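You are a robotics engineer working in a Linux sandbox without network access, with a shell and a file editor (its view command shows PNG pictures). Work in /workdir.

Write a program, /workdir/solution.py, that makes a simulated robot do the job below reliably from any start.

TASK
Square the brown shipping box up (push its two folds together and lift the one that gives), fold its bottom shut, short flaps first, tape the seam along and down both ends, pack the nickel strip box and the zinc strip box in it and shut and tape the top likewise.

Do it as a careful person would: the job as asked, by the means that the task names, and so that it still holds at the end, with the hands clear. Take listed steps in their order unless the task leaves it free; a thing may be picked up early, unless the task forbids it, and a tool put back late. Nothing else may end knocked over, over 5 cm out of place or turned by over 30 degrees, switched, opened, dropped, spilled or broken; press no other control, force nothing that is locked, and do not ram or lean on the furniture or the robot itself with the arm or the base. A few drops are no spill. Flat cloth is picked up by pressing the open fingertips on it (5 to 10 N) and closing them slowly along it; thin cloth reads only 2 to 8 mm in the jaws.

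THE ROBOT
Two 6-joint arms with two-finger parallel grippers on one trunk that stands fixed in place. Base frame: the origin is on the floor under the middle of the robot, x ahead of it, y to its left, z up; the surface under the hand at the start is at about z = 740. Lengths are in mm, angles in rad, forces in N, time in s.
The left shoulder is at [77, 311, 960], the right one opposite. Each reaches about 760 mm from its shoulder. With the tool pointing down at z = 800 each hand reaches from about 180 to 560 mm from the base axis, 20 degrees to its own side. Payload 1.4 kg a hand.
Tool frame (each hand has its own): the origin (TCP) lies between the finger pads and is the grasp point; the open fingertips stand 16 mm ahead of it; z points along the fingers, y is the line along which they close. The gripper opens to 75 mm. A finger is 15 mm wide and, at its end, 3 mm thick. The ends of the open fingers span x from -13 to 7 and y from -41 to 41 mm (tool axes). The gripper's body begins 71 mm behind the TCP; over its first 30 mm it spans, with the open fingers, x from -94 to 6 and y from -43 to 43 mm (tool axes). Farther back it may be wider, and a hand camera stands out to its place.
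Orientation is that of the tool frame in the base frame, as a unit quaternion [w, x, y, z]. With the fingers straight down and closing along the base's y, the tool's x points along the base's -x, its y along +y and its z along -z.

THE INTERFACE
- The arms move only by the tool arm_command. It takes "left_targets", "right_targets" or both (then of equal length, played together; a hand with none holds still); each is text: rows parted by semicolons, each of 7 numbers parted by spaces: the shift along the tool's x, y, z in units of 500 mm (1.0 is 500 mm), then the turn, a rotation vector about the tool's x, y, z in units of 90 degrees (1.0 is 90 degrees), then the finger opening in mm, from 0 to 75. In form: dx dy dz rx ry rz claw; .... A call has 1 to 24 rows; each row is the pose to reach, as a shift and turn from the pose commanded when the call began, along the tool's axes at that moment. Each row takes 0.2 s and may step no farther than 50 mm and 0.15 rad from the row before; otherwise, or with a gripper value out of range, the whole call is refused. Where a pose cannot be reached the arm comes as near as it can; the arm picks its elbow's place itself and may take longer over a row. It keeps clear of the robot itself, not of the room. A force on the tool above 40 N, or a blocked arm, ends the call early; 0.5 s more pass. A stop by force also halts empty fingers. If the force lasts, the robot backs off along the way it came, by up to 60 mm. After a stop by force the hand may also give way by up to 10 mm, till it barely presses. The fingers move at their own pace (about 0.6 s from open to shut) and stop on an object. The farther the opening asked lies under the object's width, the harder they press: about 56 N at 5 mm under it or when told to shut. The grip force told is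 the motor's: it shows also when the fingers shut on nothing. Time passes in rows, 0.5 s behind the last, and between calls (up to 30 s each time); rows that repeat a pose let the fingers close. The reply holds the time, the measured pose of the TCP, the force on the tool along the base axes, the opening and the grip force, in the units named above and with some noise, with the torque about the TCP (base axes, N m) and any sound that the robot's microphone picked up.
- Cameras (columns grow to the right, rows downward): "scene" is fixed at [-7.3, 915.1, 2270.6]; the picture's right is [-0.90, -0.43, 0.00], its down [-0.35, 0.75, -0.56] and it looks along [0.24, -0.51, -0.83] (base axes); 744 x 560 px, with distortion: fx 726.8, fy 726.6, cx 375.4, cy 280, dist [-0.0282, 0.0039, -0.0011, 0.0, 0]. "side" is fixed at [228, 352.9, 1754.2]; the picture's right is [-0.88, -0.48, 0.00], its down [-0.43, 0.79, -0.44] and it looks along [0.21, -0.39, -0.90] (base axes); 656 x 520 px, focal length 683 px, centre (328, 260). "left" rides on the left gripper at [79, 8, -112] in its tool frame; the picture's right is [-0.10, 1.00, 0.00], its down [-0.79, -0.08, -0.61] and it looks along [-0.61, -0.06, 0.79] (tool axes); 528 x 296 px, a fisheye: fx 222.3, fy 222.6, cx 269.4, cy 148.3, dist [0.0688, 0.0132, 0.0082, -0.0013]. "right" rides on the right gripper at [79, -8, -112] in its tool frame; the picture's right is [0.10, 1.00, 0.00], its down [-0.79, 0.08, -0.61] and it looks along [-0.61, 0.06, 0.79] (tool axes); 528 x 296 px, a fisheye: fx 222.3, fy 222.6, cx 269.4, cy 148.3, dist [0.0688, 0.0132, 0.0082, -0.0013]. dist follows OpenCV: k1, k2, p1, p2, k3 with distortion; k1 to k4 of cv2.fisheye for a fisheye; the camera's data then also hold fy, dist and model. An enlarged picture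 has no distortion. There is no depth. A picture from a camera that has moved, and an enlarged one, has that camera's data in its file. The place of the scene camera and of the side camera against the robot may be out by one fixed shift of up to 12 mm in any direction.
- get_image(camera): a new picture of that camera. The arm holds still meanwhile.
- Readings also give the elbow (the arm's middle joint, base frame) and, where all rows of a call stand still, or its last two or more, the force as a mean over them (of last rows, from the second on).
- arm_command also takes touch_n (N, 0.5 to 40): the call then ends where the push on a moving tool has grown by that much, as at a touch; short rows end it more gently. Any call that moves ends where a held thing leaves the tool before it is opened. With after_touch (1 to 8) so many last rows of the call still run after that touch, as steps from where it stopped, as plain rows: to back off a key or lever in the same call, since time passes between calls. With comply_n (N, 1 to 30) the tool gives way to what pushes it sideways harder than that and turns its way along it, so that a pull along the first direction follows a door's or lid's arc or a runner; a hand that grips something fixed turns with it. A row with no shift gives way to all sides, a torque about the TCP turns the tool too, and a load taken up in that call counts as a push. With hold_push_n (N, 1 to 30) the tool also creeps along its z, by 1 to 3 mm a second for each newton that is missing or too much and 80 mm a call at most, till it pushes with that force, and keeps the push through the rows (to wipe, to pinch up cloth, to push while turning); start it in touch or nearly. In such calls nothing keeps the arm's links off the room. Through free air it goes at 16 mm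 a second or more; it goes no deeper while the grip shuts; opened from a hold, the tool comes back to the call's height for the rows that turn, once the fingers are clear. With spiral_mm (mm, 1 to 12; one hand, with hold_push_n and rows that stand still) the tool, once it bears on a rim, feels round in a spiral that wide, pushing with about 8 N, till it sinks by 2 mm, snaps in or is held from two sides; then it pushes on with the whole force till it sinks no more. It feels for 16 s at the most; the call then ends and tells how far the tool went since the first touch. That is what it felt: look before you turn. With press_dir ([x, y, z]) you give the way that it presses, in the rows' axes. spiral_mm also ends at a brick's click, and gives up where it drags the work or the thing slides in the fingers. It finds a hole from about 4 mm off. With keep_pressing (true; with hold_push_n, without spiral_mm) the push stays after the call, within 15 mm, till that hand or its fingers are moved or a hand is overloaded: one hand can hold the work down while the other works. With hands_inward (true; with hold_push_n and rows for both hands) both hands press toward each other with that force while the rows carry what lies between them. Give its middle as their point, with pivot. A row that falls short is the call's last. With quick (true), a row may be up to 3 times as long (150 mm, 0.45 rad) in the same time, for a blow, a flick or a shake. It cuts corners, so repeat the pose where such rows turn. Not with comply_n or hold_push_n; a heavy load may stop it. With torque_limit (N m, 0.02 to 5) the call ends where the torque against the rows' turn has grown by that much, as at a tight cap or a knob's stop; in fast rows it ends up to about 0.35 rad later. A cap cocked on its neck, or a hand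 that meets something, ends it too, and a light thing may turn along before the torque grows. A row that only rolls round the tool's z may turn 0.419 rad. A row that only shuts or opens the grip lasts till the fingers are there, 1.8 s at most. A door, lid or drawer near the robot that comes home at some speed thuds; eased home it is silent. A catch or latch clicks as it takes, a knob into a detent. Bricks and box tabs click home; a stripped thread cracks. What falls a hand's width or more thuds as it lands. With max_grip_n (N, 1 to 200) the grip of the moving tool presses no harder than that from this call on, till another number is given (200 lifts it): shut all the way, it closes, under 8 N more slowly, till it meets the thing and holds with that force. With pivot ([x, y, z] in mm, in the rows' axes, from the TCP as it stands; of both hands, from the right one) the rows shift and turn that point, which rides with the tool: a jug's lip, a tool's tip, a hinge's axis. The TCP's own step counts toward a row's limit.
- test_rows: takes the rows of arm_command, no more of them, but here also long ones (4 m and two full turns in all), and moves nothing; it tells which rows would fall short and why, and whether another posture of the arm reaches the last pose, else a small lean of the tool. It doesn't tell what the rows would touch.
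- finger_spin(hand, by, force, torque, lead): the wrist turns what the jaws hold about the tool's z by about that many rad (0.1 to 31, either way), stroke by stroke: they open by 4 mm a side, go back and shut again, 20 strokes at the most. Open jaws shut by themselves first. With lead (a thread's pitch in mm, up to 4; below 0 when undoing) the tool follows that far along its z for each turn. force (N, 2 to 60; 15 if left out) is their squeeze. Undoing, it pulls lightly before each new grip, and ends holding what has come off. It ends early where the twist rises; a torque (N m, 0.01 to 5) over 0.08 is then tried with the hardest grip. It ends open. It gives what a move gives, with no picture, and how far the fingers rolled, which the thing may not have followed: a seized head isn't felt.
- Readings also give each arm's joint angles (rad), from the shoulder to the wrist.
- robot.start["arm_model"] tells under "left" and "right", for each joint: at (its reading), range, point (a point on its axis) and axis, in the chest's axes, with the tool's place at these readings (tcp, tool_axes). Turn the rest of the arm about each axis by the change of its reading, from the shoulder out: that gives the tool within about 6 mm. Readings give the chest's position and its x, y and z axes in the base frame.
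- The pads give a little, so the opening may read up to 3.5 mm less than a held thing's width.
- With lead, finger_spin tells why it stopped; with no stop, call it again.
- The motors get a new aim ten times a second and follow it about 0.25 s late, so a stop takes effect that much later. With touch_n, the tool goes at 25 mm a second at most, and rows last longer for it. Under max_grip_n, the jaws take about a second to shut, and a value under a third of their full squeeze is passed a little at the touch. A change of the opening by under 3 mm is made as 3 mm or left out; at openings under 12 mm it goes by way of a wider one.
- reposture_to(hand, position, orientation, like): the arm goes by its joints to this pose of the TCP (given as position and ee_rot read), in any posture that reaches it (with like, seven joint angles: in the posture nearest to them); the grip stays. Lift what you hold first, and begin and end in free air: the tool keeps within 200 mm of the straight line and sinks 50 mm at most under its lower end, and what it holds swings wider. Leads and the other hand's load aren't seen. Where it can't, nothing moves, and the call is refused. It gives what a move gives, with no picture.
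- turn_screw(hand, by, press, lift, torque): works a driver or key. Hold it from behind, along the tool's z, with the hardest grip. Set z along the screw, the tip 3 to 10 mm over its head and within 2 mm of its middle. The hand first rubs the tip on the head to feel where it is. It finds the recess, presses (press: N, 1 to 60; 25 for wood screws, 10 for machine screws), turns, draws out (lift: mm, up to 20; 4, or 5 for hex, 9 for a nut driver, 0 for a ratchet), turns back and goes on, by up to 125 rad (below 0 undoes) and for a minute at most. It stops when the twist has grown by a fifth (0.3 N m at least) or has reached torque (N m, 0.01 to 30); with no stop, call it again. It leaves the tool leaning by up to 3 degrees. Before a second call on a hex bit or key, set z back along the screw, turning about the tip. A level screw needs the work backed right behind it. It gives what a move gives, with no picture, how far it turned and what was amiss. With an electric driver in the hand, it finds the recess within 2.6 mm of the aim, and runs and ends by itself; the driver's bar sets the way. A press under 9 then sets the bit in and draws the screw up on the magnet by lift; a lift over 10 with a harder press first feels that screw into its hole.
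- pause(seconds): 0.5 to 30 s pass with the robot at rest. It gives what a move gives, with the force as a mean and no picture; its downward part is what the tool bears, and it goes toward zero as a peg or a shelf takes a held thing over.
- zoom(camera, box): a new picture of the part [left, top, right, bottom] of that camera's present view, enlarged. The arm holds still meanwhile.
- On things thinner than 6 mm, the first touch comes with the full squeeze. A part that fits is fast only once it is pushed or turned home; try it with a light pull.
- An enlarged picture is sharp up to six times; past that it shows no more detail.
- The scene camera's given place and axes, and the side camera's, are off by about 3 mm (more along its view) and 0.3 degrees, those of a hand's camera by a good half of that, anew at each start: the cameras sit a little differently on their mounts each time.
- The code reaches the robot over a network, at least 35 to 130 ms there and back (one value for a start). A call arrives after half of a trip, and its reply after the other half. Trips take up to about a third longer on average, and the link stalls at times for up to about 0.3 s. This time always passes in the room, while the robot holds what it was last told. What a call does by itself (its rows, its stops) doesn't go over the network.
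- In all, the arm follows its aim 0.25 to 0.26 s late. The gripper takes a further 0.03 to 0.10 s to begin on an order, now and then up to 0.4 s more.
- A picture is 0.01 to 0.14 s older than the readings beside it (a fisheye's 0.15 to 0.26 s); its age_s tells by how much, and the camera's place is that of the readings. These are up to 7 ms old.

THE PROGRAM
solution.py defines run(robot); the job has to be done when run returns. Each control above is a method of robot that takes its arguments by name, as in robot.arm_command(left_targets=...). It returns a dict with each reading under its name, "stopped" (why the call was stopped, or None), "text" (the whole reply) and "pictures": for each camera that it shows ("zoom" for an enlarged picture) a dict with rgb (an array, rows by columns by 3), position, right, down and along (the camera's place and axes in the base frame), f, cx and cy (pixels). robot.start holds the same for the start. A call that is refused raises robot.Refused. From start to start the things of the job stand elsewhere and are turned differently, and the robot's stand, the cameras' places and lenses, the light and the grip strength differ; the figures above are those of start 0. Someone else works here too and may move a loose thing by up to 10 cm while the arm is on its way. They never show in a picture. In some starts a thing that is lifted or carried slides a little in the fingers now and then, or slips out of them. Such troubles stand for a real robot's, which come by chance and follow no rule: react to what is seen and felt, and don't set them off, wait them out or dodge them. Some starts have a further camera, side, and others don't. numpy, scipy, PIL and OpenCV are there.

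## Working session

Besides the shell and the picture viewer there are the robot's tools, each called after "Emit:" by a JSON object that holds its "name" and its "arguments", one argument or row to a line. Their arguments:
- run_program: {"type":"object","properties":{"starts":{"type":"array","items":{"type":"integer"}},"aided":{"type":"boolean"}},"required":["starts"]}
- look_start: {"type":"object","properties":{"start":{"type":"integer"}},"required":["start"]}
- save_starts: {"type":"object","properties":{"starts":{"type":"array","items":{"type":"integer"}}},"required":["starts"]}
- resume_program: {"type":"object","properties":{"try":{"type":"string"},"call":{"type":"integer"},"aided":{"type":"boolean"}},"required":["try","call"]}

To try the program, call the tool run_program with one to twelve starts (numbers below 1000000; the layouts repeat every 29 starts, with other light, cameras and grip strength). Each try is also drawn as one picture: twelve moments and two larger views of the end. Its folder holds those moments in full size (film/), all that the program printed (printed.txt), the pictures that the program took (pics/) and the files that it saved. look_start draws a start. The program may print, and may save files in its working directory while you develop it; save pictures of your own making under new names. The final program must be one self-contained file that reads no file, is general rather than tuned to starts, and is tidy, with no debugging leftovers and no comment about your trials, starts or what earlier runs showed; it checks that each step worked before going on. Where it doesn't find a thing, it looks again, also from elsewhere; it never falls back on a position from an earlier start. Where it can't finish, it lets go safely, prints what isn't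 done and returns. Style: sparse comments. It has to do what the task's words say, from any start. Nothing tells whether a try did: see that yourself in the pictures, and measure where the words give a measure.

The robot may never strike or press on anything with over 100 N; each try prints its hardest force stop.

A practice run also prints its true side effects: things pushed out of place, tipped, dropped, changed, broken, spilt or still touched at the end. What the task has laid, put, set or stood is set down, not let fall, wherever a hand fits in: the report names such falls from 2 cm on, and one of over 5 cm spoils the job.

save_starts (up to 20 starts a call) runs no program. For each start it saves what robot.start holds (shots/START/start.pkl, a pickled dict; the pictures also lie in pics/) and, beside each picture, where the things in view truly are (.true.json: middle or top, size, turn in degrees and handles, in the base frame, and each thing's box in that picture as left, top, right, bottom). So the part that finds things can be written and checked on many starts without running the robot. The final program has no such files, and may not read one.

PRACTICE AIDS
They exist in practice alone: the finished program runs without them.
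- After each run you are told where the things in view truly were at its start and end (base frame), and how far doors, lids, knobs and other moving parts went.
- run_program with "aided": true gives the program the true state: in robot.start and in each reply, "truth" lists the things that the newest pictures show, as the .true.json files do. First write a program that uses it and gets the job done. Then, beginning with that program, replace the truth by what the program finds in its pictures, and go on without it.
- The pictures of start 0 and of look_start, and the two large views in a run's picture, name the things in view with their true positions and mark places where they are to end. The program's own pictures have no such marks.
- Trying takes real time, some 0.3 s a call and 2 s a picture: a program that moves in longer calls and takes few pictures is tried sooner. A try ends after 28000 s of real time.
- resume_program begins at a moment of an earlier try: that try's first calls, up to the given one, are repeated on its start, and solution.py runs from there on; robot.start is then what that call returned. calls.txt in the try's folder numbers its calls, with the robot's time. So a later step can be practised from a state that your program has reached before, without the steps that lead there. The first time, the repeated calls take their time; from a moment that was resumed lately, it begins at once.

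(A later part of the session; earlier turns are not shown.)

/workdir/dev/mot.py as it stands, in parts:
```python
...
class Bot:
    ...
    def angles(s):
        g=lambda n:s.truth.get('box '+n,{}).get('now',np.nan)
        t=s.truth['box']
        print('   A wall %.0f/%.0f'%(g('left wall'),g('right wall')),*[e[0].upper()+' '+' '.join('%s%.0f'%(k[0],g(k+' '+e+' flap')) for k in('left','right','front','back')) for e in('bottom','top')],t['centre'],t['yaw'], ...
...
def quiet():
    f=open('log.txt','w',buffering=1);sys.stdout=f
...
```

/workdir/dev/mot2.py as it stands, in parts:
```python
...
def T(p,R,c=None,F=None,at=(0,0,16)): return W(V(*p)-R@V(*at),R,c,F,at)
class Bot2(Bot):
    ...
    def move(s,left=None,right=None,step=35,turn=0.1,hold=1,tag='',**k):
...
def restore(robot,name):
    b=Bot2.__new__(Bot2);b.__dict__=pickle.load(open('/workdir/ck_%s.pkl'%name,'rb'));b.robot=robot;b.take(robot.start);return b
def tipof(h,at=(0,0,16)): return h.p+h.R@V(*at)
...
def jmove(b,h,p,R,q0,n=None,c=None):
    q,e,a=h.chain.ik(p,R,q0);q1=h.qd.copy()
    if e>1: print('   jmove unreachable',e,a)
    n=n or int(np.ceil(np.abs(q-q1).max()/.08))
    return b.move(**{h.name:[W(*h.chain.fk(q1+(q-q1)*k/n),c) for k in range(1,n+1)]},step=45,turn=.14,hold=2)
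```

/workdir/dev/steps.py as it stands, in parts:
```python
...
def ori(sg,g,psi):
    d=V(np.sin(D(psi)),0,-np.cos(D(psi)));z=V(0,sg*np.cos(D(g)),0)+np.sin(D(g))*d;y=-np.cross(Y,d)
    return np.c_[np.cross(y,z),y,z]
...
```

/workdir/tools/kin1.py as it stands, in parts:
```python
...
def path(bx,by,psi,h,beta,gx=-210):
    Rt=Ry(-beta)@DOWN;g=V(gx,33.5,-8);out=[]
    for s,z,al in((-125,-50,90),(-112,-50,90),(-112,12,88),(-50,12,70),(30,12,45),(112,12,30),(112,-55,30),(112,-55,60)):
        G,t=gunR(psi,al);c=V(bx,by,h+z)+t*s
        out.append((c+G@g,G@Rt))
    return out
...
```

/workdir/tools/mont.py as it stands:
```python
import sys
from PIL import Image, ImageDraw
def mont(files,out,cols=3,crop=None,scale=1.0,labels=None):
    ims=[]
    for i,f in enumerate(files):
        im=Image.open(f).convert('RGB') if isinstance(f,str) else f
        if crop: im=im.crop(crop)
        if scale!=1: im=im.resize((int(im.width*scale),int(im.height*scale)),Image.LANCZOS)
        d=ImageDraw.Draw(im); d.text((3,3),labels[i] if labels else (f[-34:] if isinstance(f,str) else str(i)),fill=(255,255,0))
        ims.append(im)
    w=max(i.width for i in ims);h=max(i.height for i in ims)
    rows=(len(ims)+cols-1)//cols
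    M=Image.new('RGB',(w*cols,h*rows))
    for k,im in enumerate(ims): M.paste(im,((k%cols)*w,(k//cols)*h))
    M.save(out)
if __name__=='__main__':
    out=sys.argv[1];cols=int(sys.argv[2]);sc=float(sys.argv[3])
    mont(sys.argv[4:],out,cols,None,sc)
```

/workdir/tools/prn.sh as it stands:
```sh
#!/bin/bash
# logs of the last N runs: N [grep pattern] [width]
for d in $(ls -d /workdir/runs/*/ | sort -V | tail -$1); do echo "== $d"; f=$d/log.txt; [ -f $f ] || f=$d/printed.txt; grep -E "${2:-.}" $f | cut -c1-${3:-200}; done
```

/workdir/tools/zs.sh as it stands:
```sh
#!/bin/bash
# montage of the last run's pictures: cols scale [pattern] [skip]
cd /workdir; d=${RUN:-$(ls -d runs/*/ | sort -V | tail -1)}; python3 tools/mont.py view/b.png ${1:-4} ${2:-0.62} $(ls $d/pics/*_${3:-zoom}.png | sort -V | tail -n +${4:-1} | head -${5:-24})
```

Emit:
{"name": "resume_program", "arguments": {
  "try": "027_start26",
  "call": 75,
  "aided": true
}}

```text
start 26: the program ran to its end; ended at 135 s after 16 calls; force stops 0; side effects: ct carton back top is still touched; picture: runs/029_start26/film.png
truly, at the start (base frame, mm): brown shipping box middle [350.0, -105.0, 742.0], turned -90.0 degrees; nickel strip box middle [361.0, 136.0, 758.0], turned 115.0 degrees; brown shipping box inside top [310.0, -105.0, 813.0], turned -90.0 degrees; zinc strip box middle [473.0, 180.0, 758.0], turned 133.0 degrees; brown shipping box left bottom flap middle [273.0, -75.0, 748.0], turned to 0.0 degrees (shut 90.0, open 0.0); brown shipping box front bottom flap middle [269.0, -105.0, 742.0], turned to 0.0 degrees (shut 90.0, open 0.0); brown shipping box left wall middle [350.0, -75.0, 748.0], turned to 2.0 degrees (shut 90.0, open 0.0); brown shipping box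 back bottom flap middle [269.0, -245.0, 751.0], turned to 0.0 degrees (shut 90.0, open 0.0); brown shipping box back wall middle [350.0, -245.0, 751.0], turned to 178.0 degrees (shut 90.0, open 0.0); brown shipping box left top flap middle [427.0, -75.0, 748.0], turned to 0.0 degrees (shut 90.0, open 0.0); brown shipping box front top flap middle [431.0, -105.0, 742.0], turned to 0.0 degrees (shut 90.0, open 0.0); brown shipping box right bottom flap middle [273.0, -275.0, 744.0], turned to -0.0 degrees (shut 90.0, open 0.0); brown shipping box right wall middle [350.0, -275.0, 744.0], turned to 2.0 degrees (shut 90.0, open 0.0); brown shipping box back top flap middle [431.0, -245.0, 751.0], turned to 0.0 degrees (shut 90.0, open 0.0); brown shipping box right top flap middle [428.0, -275.0, 744.0], turned to -0.0 degrees (shut 90.0, open 0.0); red tape gun middle [389.0, -488.0, 769.0], turned 5.0 degrees
truly, at the end (base frame, mm): brown shipping box middle [347.0, -22.0, 762.0], turned -99.0 degrees; nickel strip box middle [246.0, 212.0, 758.0], turned 180.0 degrees; brown shipping box inside top [306.0, -30.0, 832.0], turned -99.0 degrees; zinc strip box middle [519.0, 223.0, 758.0], turned 179.0 degrees; brown shipping box left wall middle [355.0, 24.0, 833.0], turned to 53.8 degrees (shut 90.0, open 0.0); brown shipping box left bottom flap middle [279.0, 37.0, 833.0], turned to -0.0 degrees (shut 90.0, open 0.0); brown shipping box back top flap middle [411.0, -139.0, 859.0], turned to 1.7 degrees (shut 90.0, open 0.0); brown shipping box back wall middle [330.0, -126.0, 860.0], turned to 126.2 degrees (shut 90.0, open 0.0); brown shipping box right top flap middle [399.0, -185.0, 789.0], turned to -0.9 degrees (shut 90.0, open 0.0); brown shipping box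 right wall middle [323.0, -172.0, 789.0], turned to 53.8 degrees (shut 90.0, open 0.0); brown shipping box left top flap middle [431.0, 11.0, 833.0], turned to -0.0 degrees (shut 90.0, open 0.0); brown shipping box front bottom flap middle [267.0, -9.0, 762.0], turned to 0.2 degrees (shut 90.0, open 0.0); brown shipping box back bottom flap middle [250.0, -112.0, 860.0], turned to 0.0 degrees (shut 90.0, open 0.0); brown shipping box right bottom flap middle [246.0, -159.0, 789.0], turned to 0.0 degrees (shut 90.0, open 0.0); brown shipping box front top flap middle [428.0, -36.0, 763.0], turned to 1.1 degrees (shut 90.0, open 0.0); red tape gun middle [389.0, -488.0, 769.0], turned 5.0 degrees
truly, parts that move: brown shipping box left bottom flap turns from 90 (shut) to 0 (open) degrees: 0 at the start, 0 to 0 on the way, -0 at the end; brown shipping box front bottom flap turns from 90 (shut) to 0 (open) degrees: 0 at the start, 0 to 0.3 on the way, 0.2 at the end; brown shipping box left wall turns from 90 (shut) to 0 (open) degrees: 2 at the start, 2 to 118.7 on the way, 53.8 at the end; brown shipping box back bottom flap turns from 90 (shut) to 0 (open) degrees: 0 at the start, 0 to 0 on the way, 0 at the end; brown shipping box back wall turns from 90 (shut) to 0 (open) degrees: 178 at the start, 61.3 to 178 on the way, 126.2 at the end; brown shipping box left top flap turns from 90 (shut) to 0 (open) degrees: 0 at the start, 0 to 0 on the way, -0 at the end; brown shipping box front top flap turns from 90 (shut) to 0 (open) degrees: 0 at the start, 0 to 3 on the way, 1.1 at the end; brown shipping box right bottom flap turns from 90 (shut) to 0 (open) degrees: -0 at the start, -0 to -0 on the way, 0 at the end
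```

```bash
cd /workdir; tools/prn.sh 1 . 170 | grep -v " T brown\| T box"; tools/zs.sh 3 0.55 zoom 2
```

```text
== /workdir/runs/029_start26/
76  r p(360,-211,911) e(2,-1,-1) eR(-0,-0,-1) f(-4,2,-1) gap6 q(-2,20,105,56,52,-2)  
77  l p(370,148,882) e(0,-1,1) eR(0,-0,-0) f(-2,2,1) gap0 q(4,26,110,40,41,6)  
78  r p(356,-178,878) e(-4,2,-3) eR(-0,1,0) f(1,-1,2) gap56 q(-10,25,149,-35,23,75)  
79  l p(364,104,821) e(-6,-1,-1) eR(-0,1,-0) f(1,1,3) gap0 q(11,34,116,19,41,16) r p(353,-134,817) e(-6,1,-3) eR(-0,1,0) f(0,-2,2) gap56 q(-0,47,150,-71,30,90)  
80  l p(366,98,820) e(-4,3,-1) eR(0,1,0) f(1,10,3) gap0 q(12,34,116,17,42,19) r p(354,-126,818) e(-5,-1,-2) eR(0,1,0) f(1,-10,2) gap56 q(2,48,150,-74,31,92)  
   A wall 90/90 B l-0 r0 f0 b0 T l-0 r-0 f0 b0 [372.0, -13.0, 742.0] -91.0 0
hw [np.float64(100.53663065383536)]
82  l p(370,83,850) e(4,-7,-0) eR(-0,-2,-1) f(0,3,-2) gap0 q(14,29,115,19,42,21) r p(351,-126,860) e(-6,8,9) eR(2,-1,3) f(-2,-1,-2) gap56 q(1,32,149,-48,27,90)  
   A wall 119/119 B l-0 r0 f0 b0 T l-0 r-0 f1 b0 [361.0, -49.0, 758.0] -98.0 9
84  l p(358,56,892) e(2,-13,4) eR(-2,-1,-1) f(1,2,-3) gap0 q(18,23,114,22,42,26) r p(348,-145,901) e(-5,10,8) eR(3,-0,2) f(-2,-0,-2) gap56 q(-3,21,134,18,27,81)  
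   A wall 117/117 B l-0 r0 f0 b0 T l-0 r-0 f1 b0 [346.0, -61.0, 776.0] -99.0 18
86  l p(337,20,887) e(-3,-15,13) eR(-4,-1,-2) f(1,1,2) gap0 q(25,23,118,11,42,35) r p(365,-183,908) e(18,8,32) eR(6,-2,-4) f(-1,-2,10) gap56 q(-10,42,106,79,29,74)  
   A wall 75/75 B l-0 r0 f0 b0 T l-0 r-0 f2 b8 [346.0, -63.0, 743.0] -98.0 2
88  l p(337,19,877) e(-3,-15,13) eR(-4,-1,-2) f(0,2,3) gap0 q(25,24,119,9,42,35) r p(368,-184,905) e(21,6,40) eR(6,-1,-5) f(-1,-4,14) gap55 q(-10,43,106,79,28,74)  
   A wall 74/74 B l-0 r0 f0 b0 T l-0 r-0 f3 b11 [344.0, -64.0, 744.0] -97.0 3
90  l p(338,61,858) e(-2,1,-5) eR(0,1,-0) f(4,-2,-2) gap0 q(19,24,121,14,44,28) r p(348,-215,869) e(1,1,3) eR(0,1,-0) f(-2,2,1) gap56 q(-14,47,105,79,40,71)  
   A wall 54/54 B l-0 r0 f0 b0 T l-0 r-1 f1 b2 [347.0, -22.0, 762.0] -99.0 12
CHECKPOINT d 91
```

View /workdir/view/b.png

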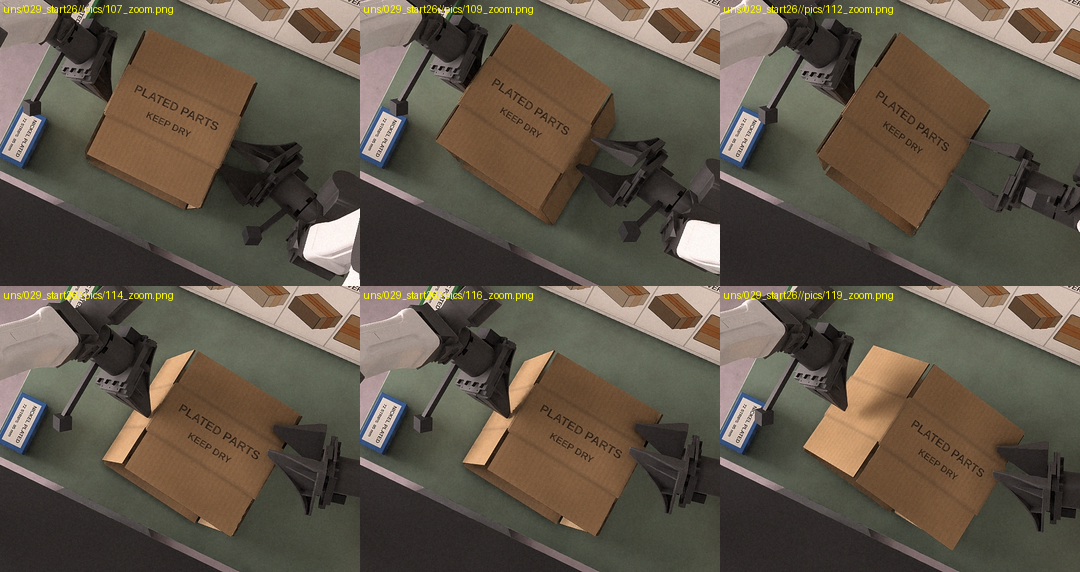

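```bash
cd /workdir; cat > solution.py <<'E'
import sys;sys.path.insert(0,'/workdir/dev')
from steps import *
def run(robot):
    quiet();b=restore(robot,'c');L,R=b.L,b.R
    def look():
        b.pic('right');b.pic('left');b.pic('side');b.angles();print('    ',b.truth['box left wall']['centre'],b.truth['box right wall']['centre'],tipof(L,aL),tipof(R,(6,30,15)),tipof(R,(6,-30,15)))
    b.move(right=T((358,-200,900),RR))
    c0=V(370,-17,813);F=8
    RLf=Rx(-50)@DOWN;aT=(6,0,15);hw=[103]
    def pose(c,ps,out,f): return T(c+(hw[0]+out)*Y,RLf,0,-f*Y,aL),T(c-(hw[0]+out)*Y,ori(1,30,ps),56,f*Y,aT)
    def go(seq,**k):
        P=[pose(*s) for s in seq];return b.move(left=[p[0] for p in P],right=[p[1] for p in P],**k)
    l,r=pose(c0+60*Z,55,50,0)
    b.move(left=l);jmove(b,R,r['p'],r['R'],D(V(0,40,150,-60,30,85)),c=56)
    go([(c0,55,25,0),(c0,55,5,0)],step=20)
    go([(c0,55,-6,0),(c0,55,-6,F)],step=4,hold=2);look()
    hw[0]=(tipof(L,aL)[1]-tipof(R,aT)[1])/2;print('hw',hw)
    for dz in (8,16,24,32):
        go([(c0+dz*Z,55,0,F)],step=4);look()
E
```

```text
(no output)
```

Emit:
{"name": "resume_program", "arguments": {
  "try": "027_start26",
  "call": 75,
  "aided": true
}}

```text
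start 26: the program ran to its end; ended at 130 s after 24 calls; force stops 0; side effects: ct carton right is still touched; ct carton left is still touched; picture: runs/030_start26/film.png
truly, at the start (base frame, mm): brown shipping box middle [350.0, -105.0, 742.0], turned -90.0 degrees; nickel strip box middle [361.0, 136.0, 758.0], turned 115.0 degrees; brown shipping box inside top [310.0, -105.0, 813.0], turned -90.0 degrees; zinc strip box middle [473.0, 180.0, 758.0], turned 133.0 degrees; brown shipping box left bottom flap middle [273.0, -75.0, 748.0], turned to 0.0 degrees (shut 90.0, open 0.0); brown shipping box front bottom flap middle [269.0, -105.0, 742.0], turned to 0.0 degrees (shut 90.0, open 0.0); brown shipping box left wall middle [350.0, -75.0, 748.0], turned to 2.0 degrees (shut 90.0, open 0.0); brown shipping box back bottom flap middle [269.0, -245.0, 751.0], turned to 0.0 degrees (shut 90.0, open 0.0); brown shipping box back wall middle [350.0, -245.0, 751.0], turned to 178.0 degrees (shut 90.0, open 0.0); brown shipping box left top flap middle [427.0, -75.0, 748.0], turned to 0.0 degrees (shut 90.0, open 0.0); brown shipping box front top flap middle [431.0, -105.0, 742.0], turned to 0.0 degrees (shut 90.0, open 0.0); brown shipping box right bottom flap middle [273.0, -275.0, 744.0], turned to -0.0 degrees (shut 90.0, open 0.0); brown shipping box right wall middle [350.0, -275.0, 744.0], turned to 2.0 degrees (shut 90.0, open 0.0); brown shipping box back top flap middle [431.0, -245.0, 751.0], turned to 0.0 degrees (shut 90.0, open 0.0); brown shipping box right top flap middle [428.0, -275.0, 744.0], turned to -0.0 degrees (shut 90.0, open 0.0); red tape gun middle [389.0, -488.0, 769.0], turned 5.0 degrees
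truly, at the end (base frame, mm): nickel strip box middle [246.0, 212.0, 758.0], turned 180.0 degrees; brown shipping box inside top [333.0, -16.0, 839.0], turned -92.0 degrees; zinc strip box middle [519.0, 223.0, 758.0], turned 179.0 degrees; brown shipping box left wall middle [376.0, 85.0, 839.0], turned to 90.5 degrees (shut 90.0, open 0.0); brown shipping box right wall middle [370.0, -119.0, 838.0], turned to 90.5 degrees (shut 90.0, open 0.0); brown shipping box left bottom flap middle [299.0, 87.0, 840.0], turned to -0.0 degrees (shut 90.0, open 0.0); brown shipping box right top flap middle [447.0, -121.0, 837.0], turned to -0.0 degrees (shut 90.0, open 0.0); brown shipping box right bottom flap middle [292.0, -116.0, 840.0], turned to 0.0 degrees (shut 90.0, open 0.0); brown shipping box left top flap middle [453.0, 82.0, 837.0], turned to -0.0 degrees (shut 90.0, open 0.0); brown shipping box back wall middle [374.0, -16.0, 910.0], turned to 89.5 degrees (shut 90.0, open 0.0); brown shipping box back bottom flap middle [293.0, -14.0, 912.0], turned to 0.0 degrees (shut 90.0, open 0.0); brown shipping box front bottom flap middle [290.0, -15.0, 768.0], turned to 0.1 degrees (shut 90.0, open 0.0); brown shipping box back top flap middle [455.0, -19.0, 909.0], turned to 0.0 degrees (shut 90.0, open 0.0); box leaflet middle [714.0, -135.0, 873.0], turned -90.0 degrees; red tape gun middle [389.0, -488.0, 769.0], turned 5.0 degrees
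truly, parts that move: brown shipping box left bottom flap turns from 90 (shut) to 0 (open) degrees: 0 at the start, 0 to 0 on the way, -0 at the end; brown shipping box front bottom flap turns from 90 (shut) to 0 (open) degrees: 0 at the start, 0 to 0.1 on the way, 0.1 at the end; brown shipping box left wall turns from 90 (shut) to 0 (open) degrees: 2 at the start, 2 to 91 on the way, 90.5 at the end; brown shipping box back bottom flap turns from 90 (shut) to 0 (open) degrees: 0 at the start, 0 to 0 on the way, 0 at the end; brown shipping box back wall turns from 90 (shut) to 0 (open) degrees: 178 at the start, 89 to 178 on the way, 89.5 at the end; brown shipping box left top flap turns from 90 (shut) to 0 (open) degrees: 0 at the start, 0 to 0 on the way, -0 at the end; brown shipping box front top flap turns from 90 (shut) to 0 (open) degrees: 0 at the start, 0 to 0 on the way, 0 at the end; brown shipping box right bottom flap turns from 90 (shut) to 0 (open) degrees: -0 at the start, -0 to -0 on the way, 0 at the end
```

```bash
cd /workdir; tools/prn.sh 1 . 170 | tail -17; d=$(ls -d runs/*/ | sort -V | tail -1); python3 tools/mont.py view/b.png 2 1 $(ls $d/pics/*t.png | sort -V | tail -10 | sed -n '1,2p;5,6p;9,10p')
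```

```text
79  l p(364,104,820) e(-6,-1,-1) eR(-0,1,-0) f(-0,1,1) gap0 q(11,34,116,19,41,16) r p(365,-142,816) e(-3,-1,1) eR(0,-0,1) f(-0,-3,4) gap56 q(-2,48,147,-69,28,88)  
80  l p(365,94,820) e(-5,1,-1) eR(0,1,0) f(1,9,2) gap0 q(13,34,116,17,42,19) r p(366,-130,817) e(-2,-1,2) eR(0,-1,0) f(1,-10,3) gap56 q(1,49,147,-73,30,91)  
   A wall 89/89 B l-0 r0 f0 b0 T l-0 r-0 f0 b0 [371.0, -16.0, 742.0] -90.0 0
     [371.0, 84.0, 814.0] [371.0, -119.0, 814.0] [364.57  80.67 811.78] [ 385.2  -114.64  840.38] [ 351.38 -114.36  790.82]
hw [np.float64(97.58289713903287)]
84  l p(366,95,823) e(-4,1,-6) eR(0,1,0) f(-1,9,-3) gap0 q(12,33,116,18,42,19) r p(366,-131,821) e(-2,-0,-2) eR(0,0,-0) f(1,-8,-4) gap56 q(1,47,148,-70,31,91)  
   A wall 89/89 B l-0 r0 f0 b0 T l-0 r-0 f0 b0 [370.0, -16.0, 744.0] -90.0 1
     [372.0, 85.0, 815.0] [370.0, -119.0, 817.0] [365.36  81.18 814.56] [ 385.42 -115.12  843.94] [ 350.59 -114.9   795.09]
88  l p(371,95,832) e(1,0,-5) eR(1,0,0) f(0,8,-3) gap0 q(13,32,115,19,42,19) r p(365,-131,828) e(-3,-0,-2) eR(0,1,-0) f(0,-7,-4) gap56 q(1,44,149,-68,31,91)  
   A wall 90/90 B l-0 r0 f0 b0 T l-0 r-0 f0 b0 [371.0, -18.0, 751.0] -92.0 1
     [377.0, 85.0, 823.0] [369.0, -119.0, 824.0] [370.64  80.94 823.36] [ 384.48 -114.89  850.99] [ 349.32 -114.73  802.37]
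92  l p(370,95,839) e(0,0,-6) eR(1,0,0) f(0,6,-5) gap0 q(13,31,114,20,42,19) r p(366,-131,835) e(-3,-0,-3) eR(0,1,-0) f(1,-7,-5) gap56 q(1,42,149,-66,31,91)  
   A wall 90/90 B l-0 r0 f0 b0 T l-0 r-0 f0 b0 [371.0, -18.0, 759.0] -92.0 1
     [377.0, 85.0, 830.0] [369.0, -119.0, 831.0] [370.57  80.94 830.76] [ 384.99 -114.89  858.38] [ 349.76 -114.73  809.81]
96  l p(370,95,848) e(-0,1,-5) eR(1,0,0) f(-1,7,-4) gap0 q(13,30,114,22,42,19) r p(366,-131,843) e(-2,-0,-3) eR(0,1,-0) f(1,-7,-5) gap56 q(1,40,150,-65,31,91)  
   A wall 90/90 B l-0 r0 f0 b0 T l-0 r-0 f0 b0 [371.0, -17.0, 767.0] -92.0 1
     [376.0, 85.0, 839.0] [370.0, -119.0, 838.0] [369.84  81.26 839.43] [ 385.26 -114.73  866.03] [ 350.14 -114.49  817.38]
```

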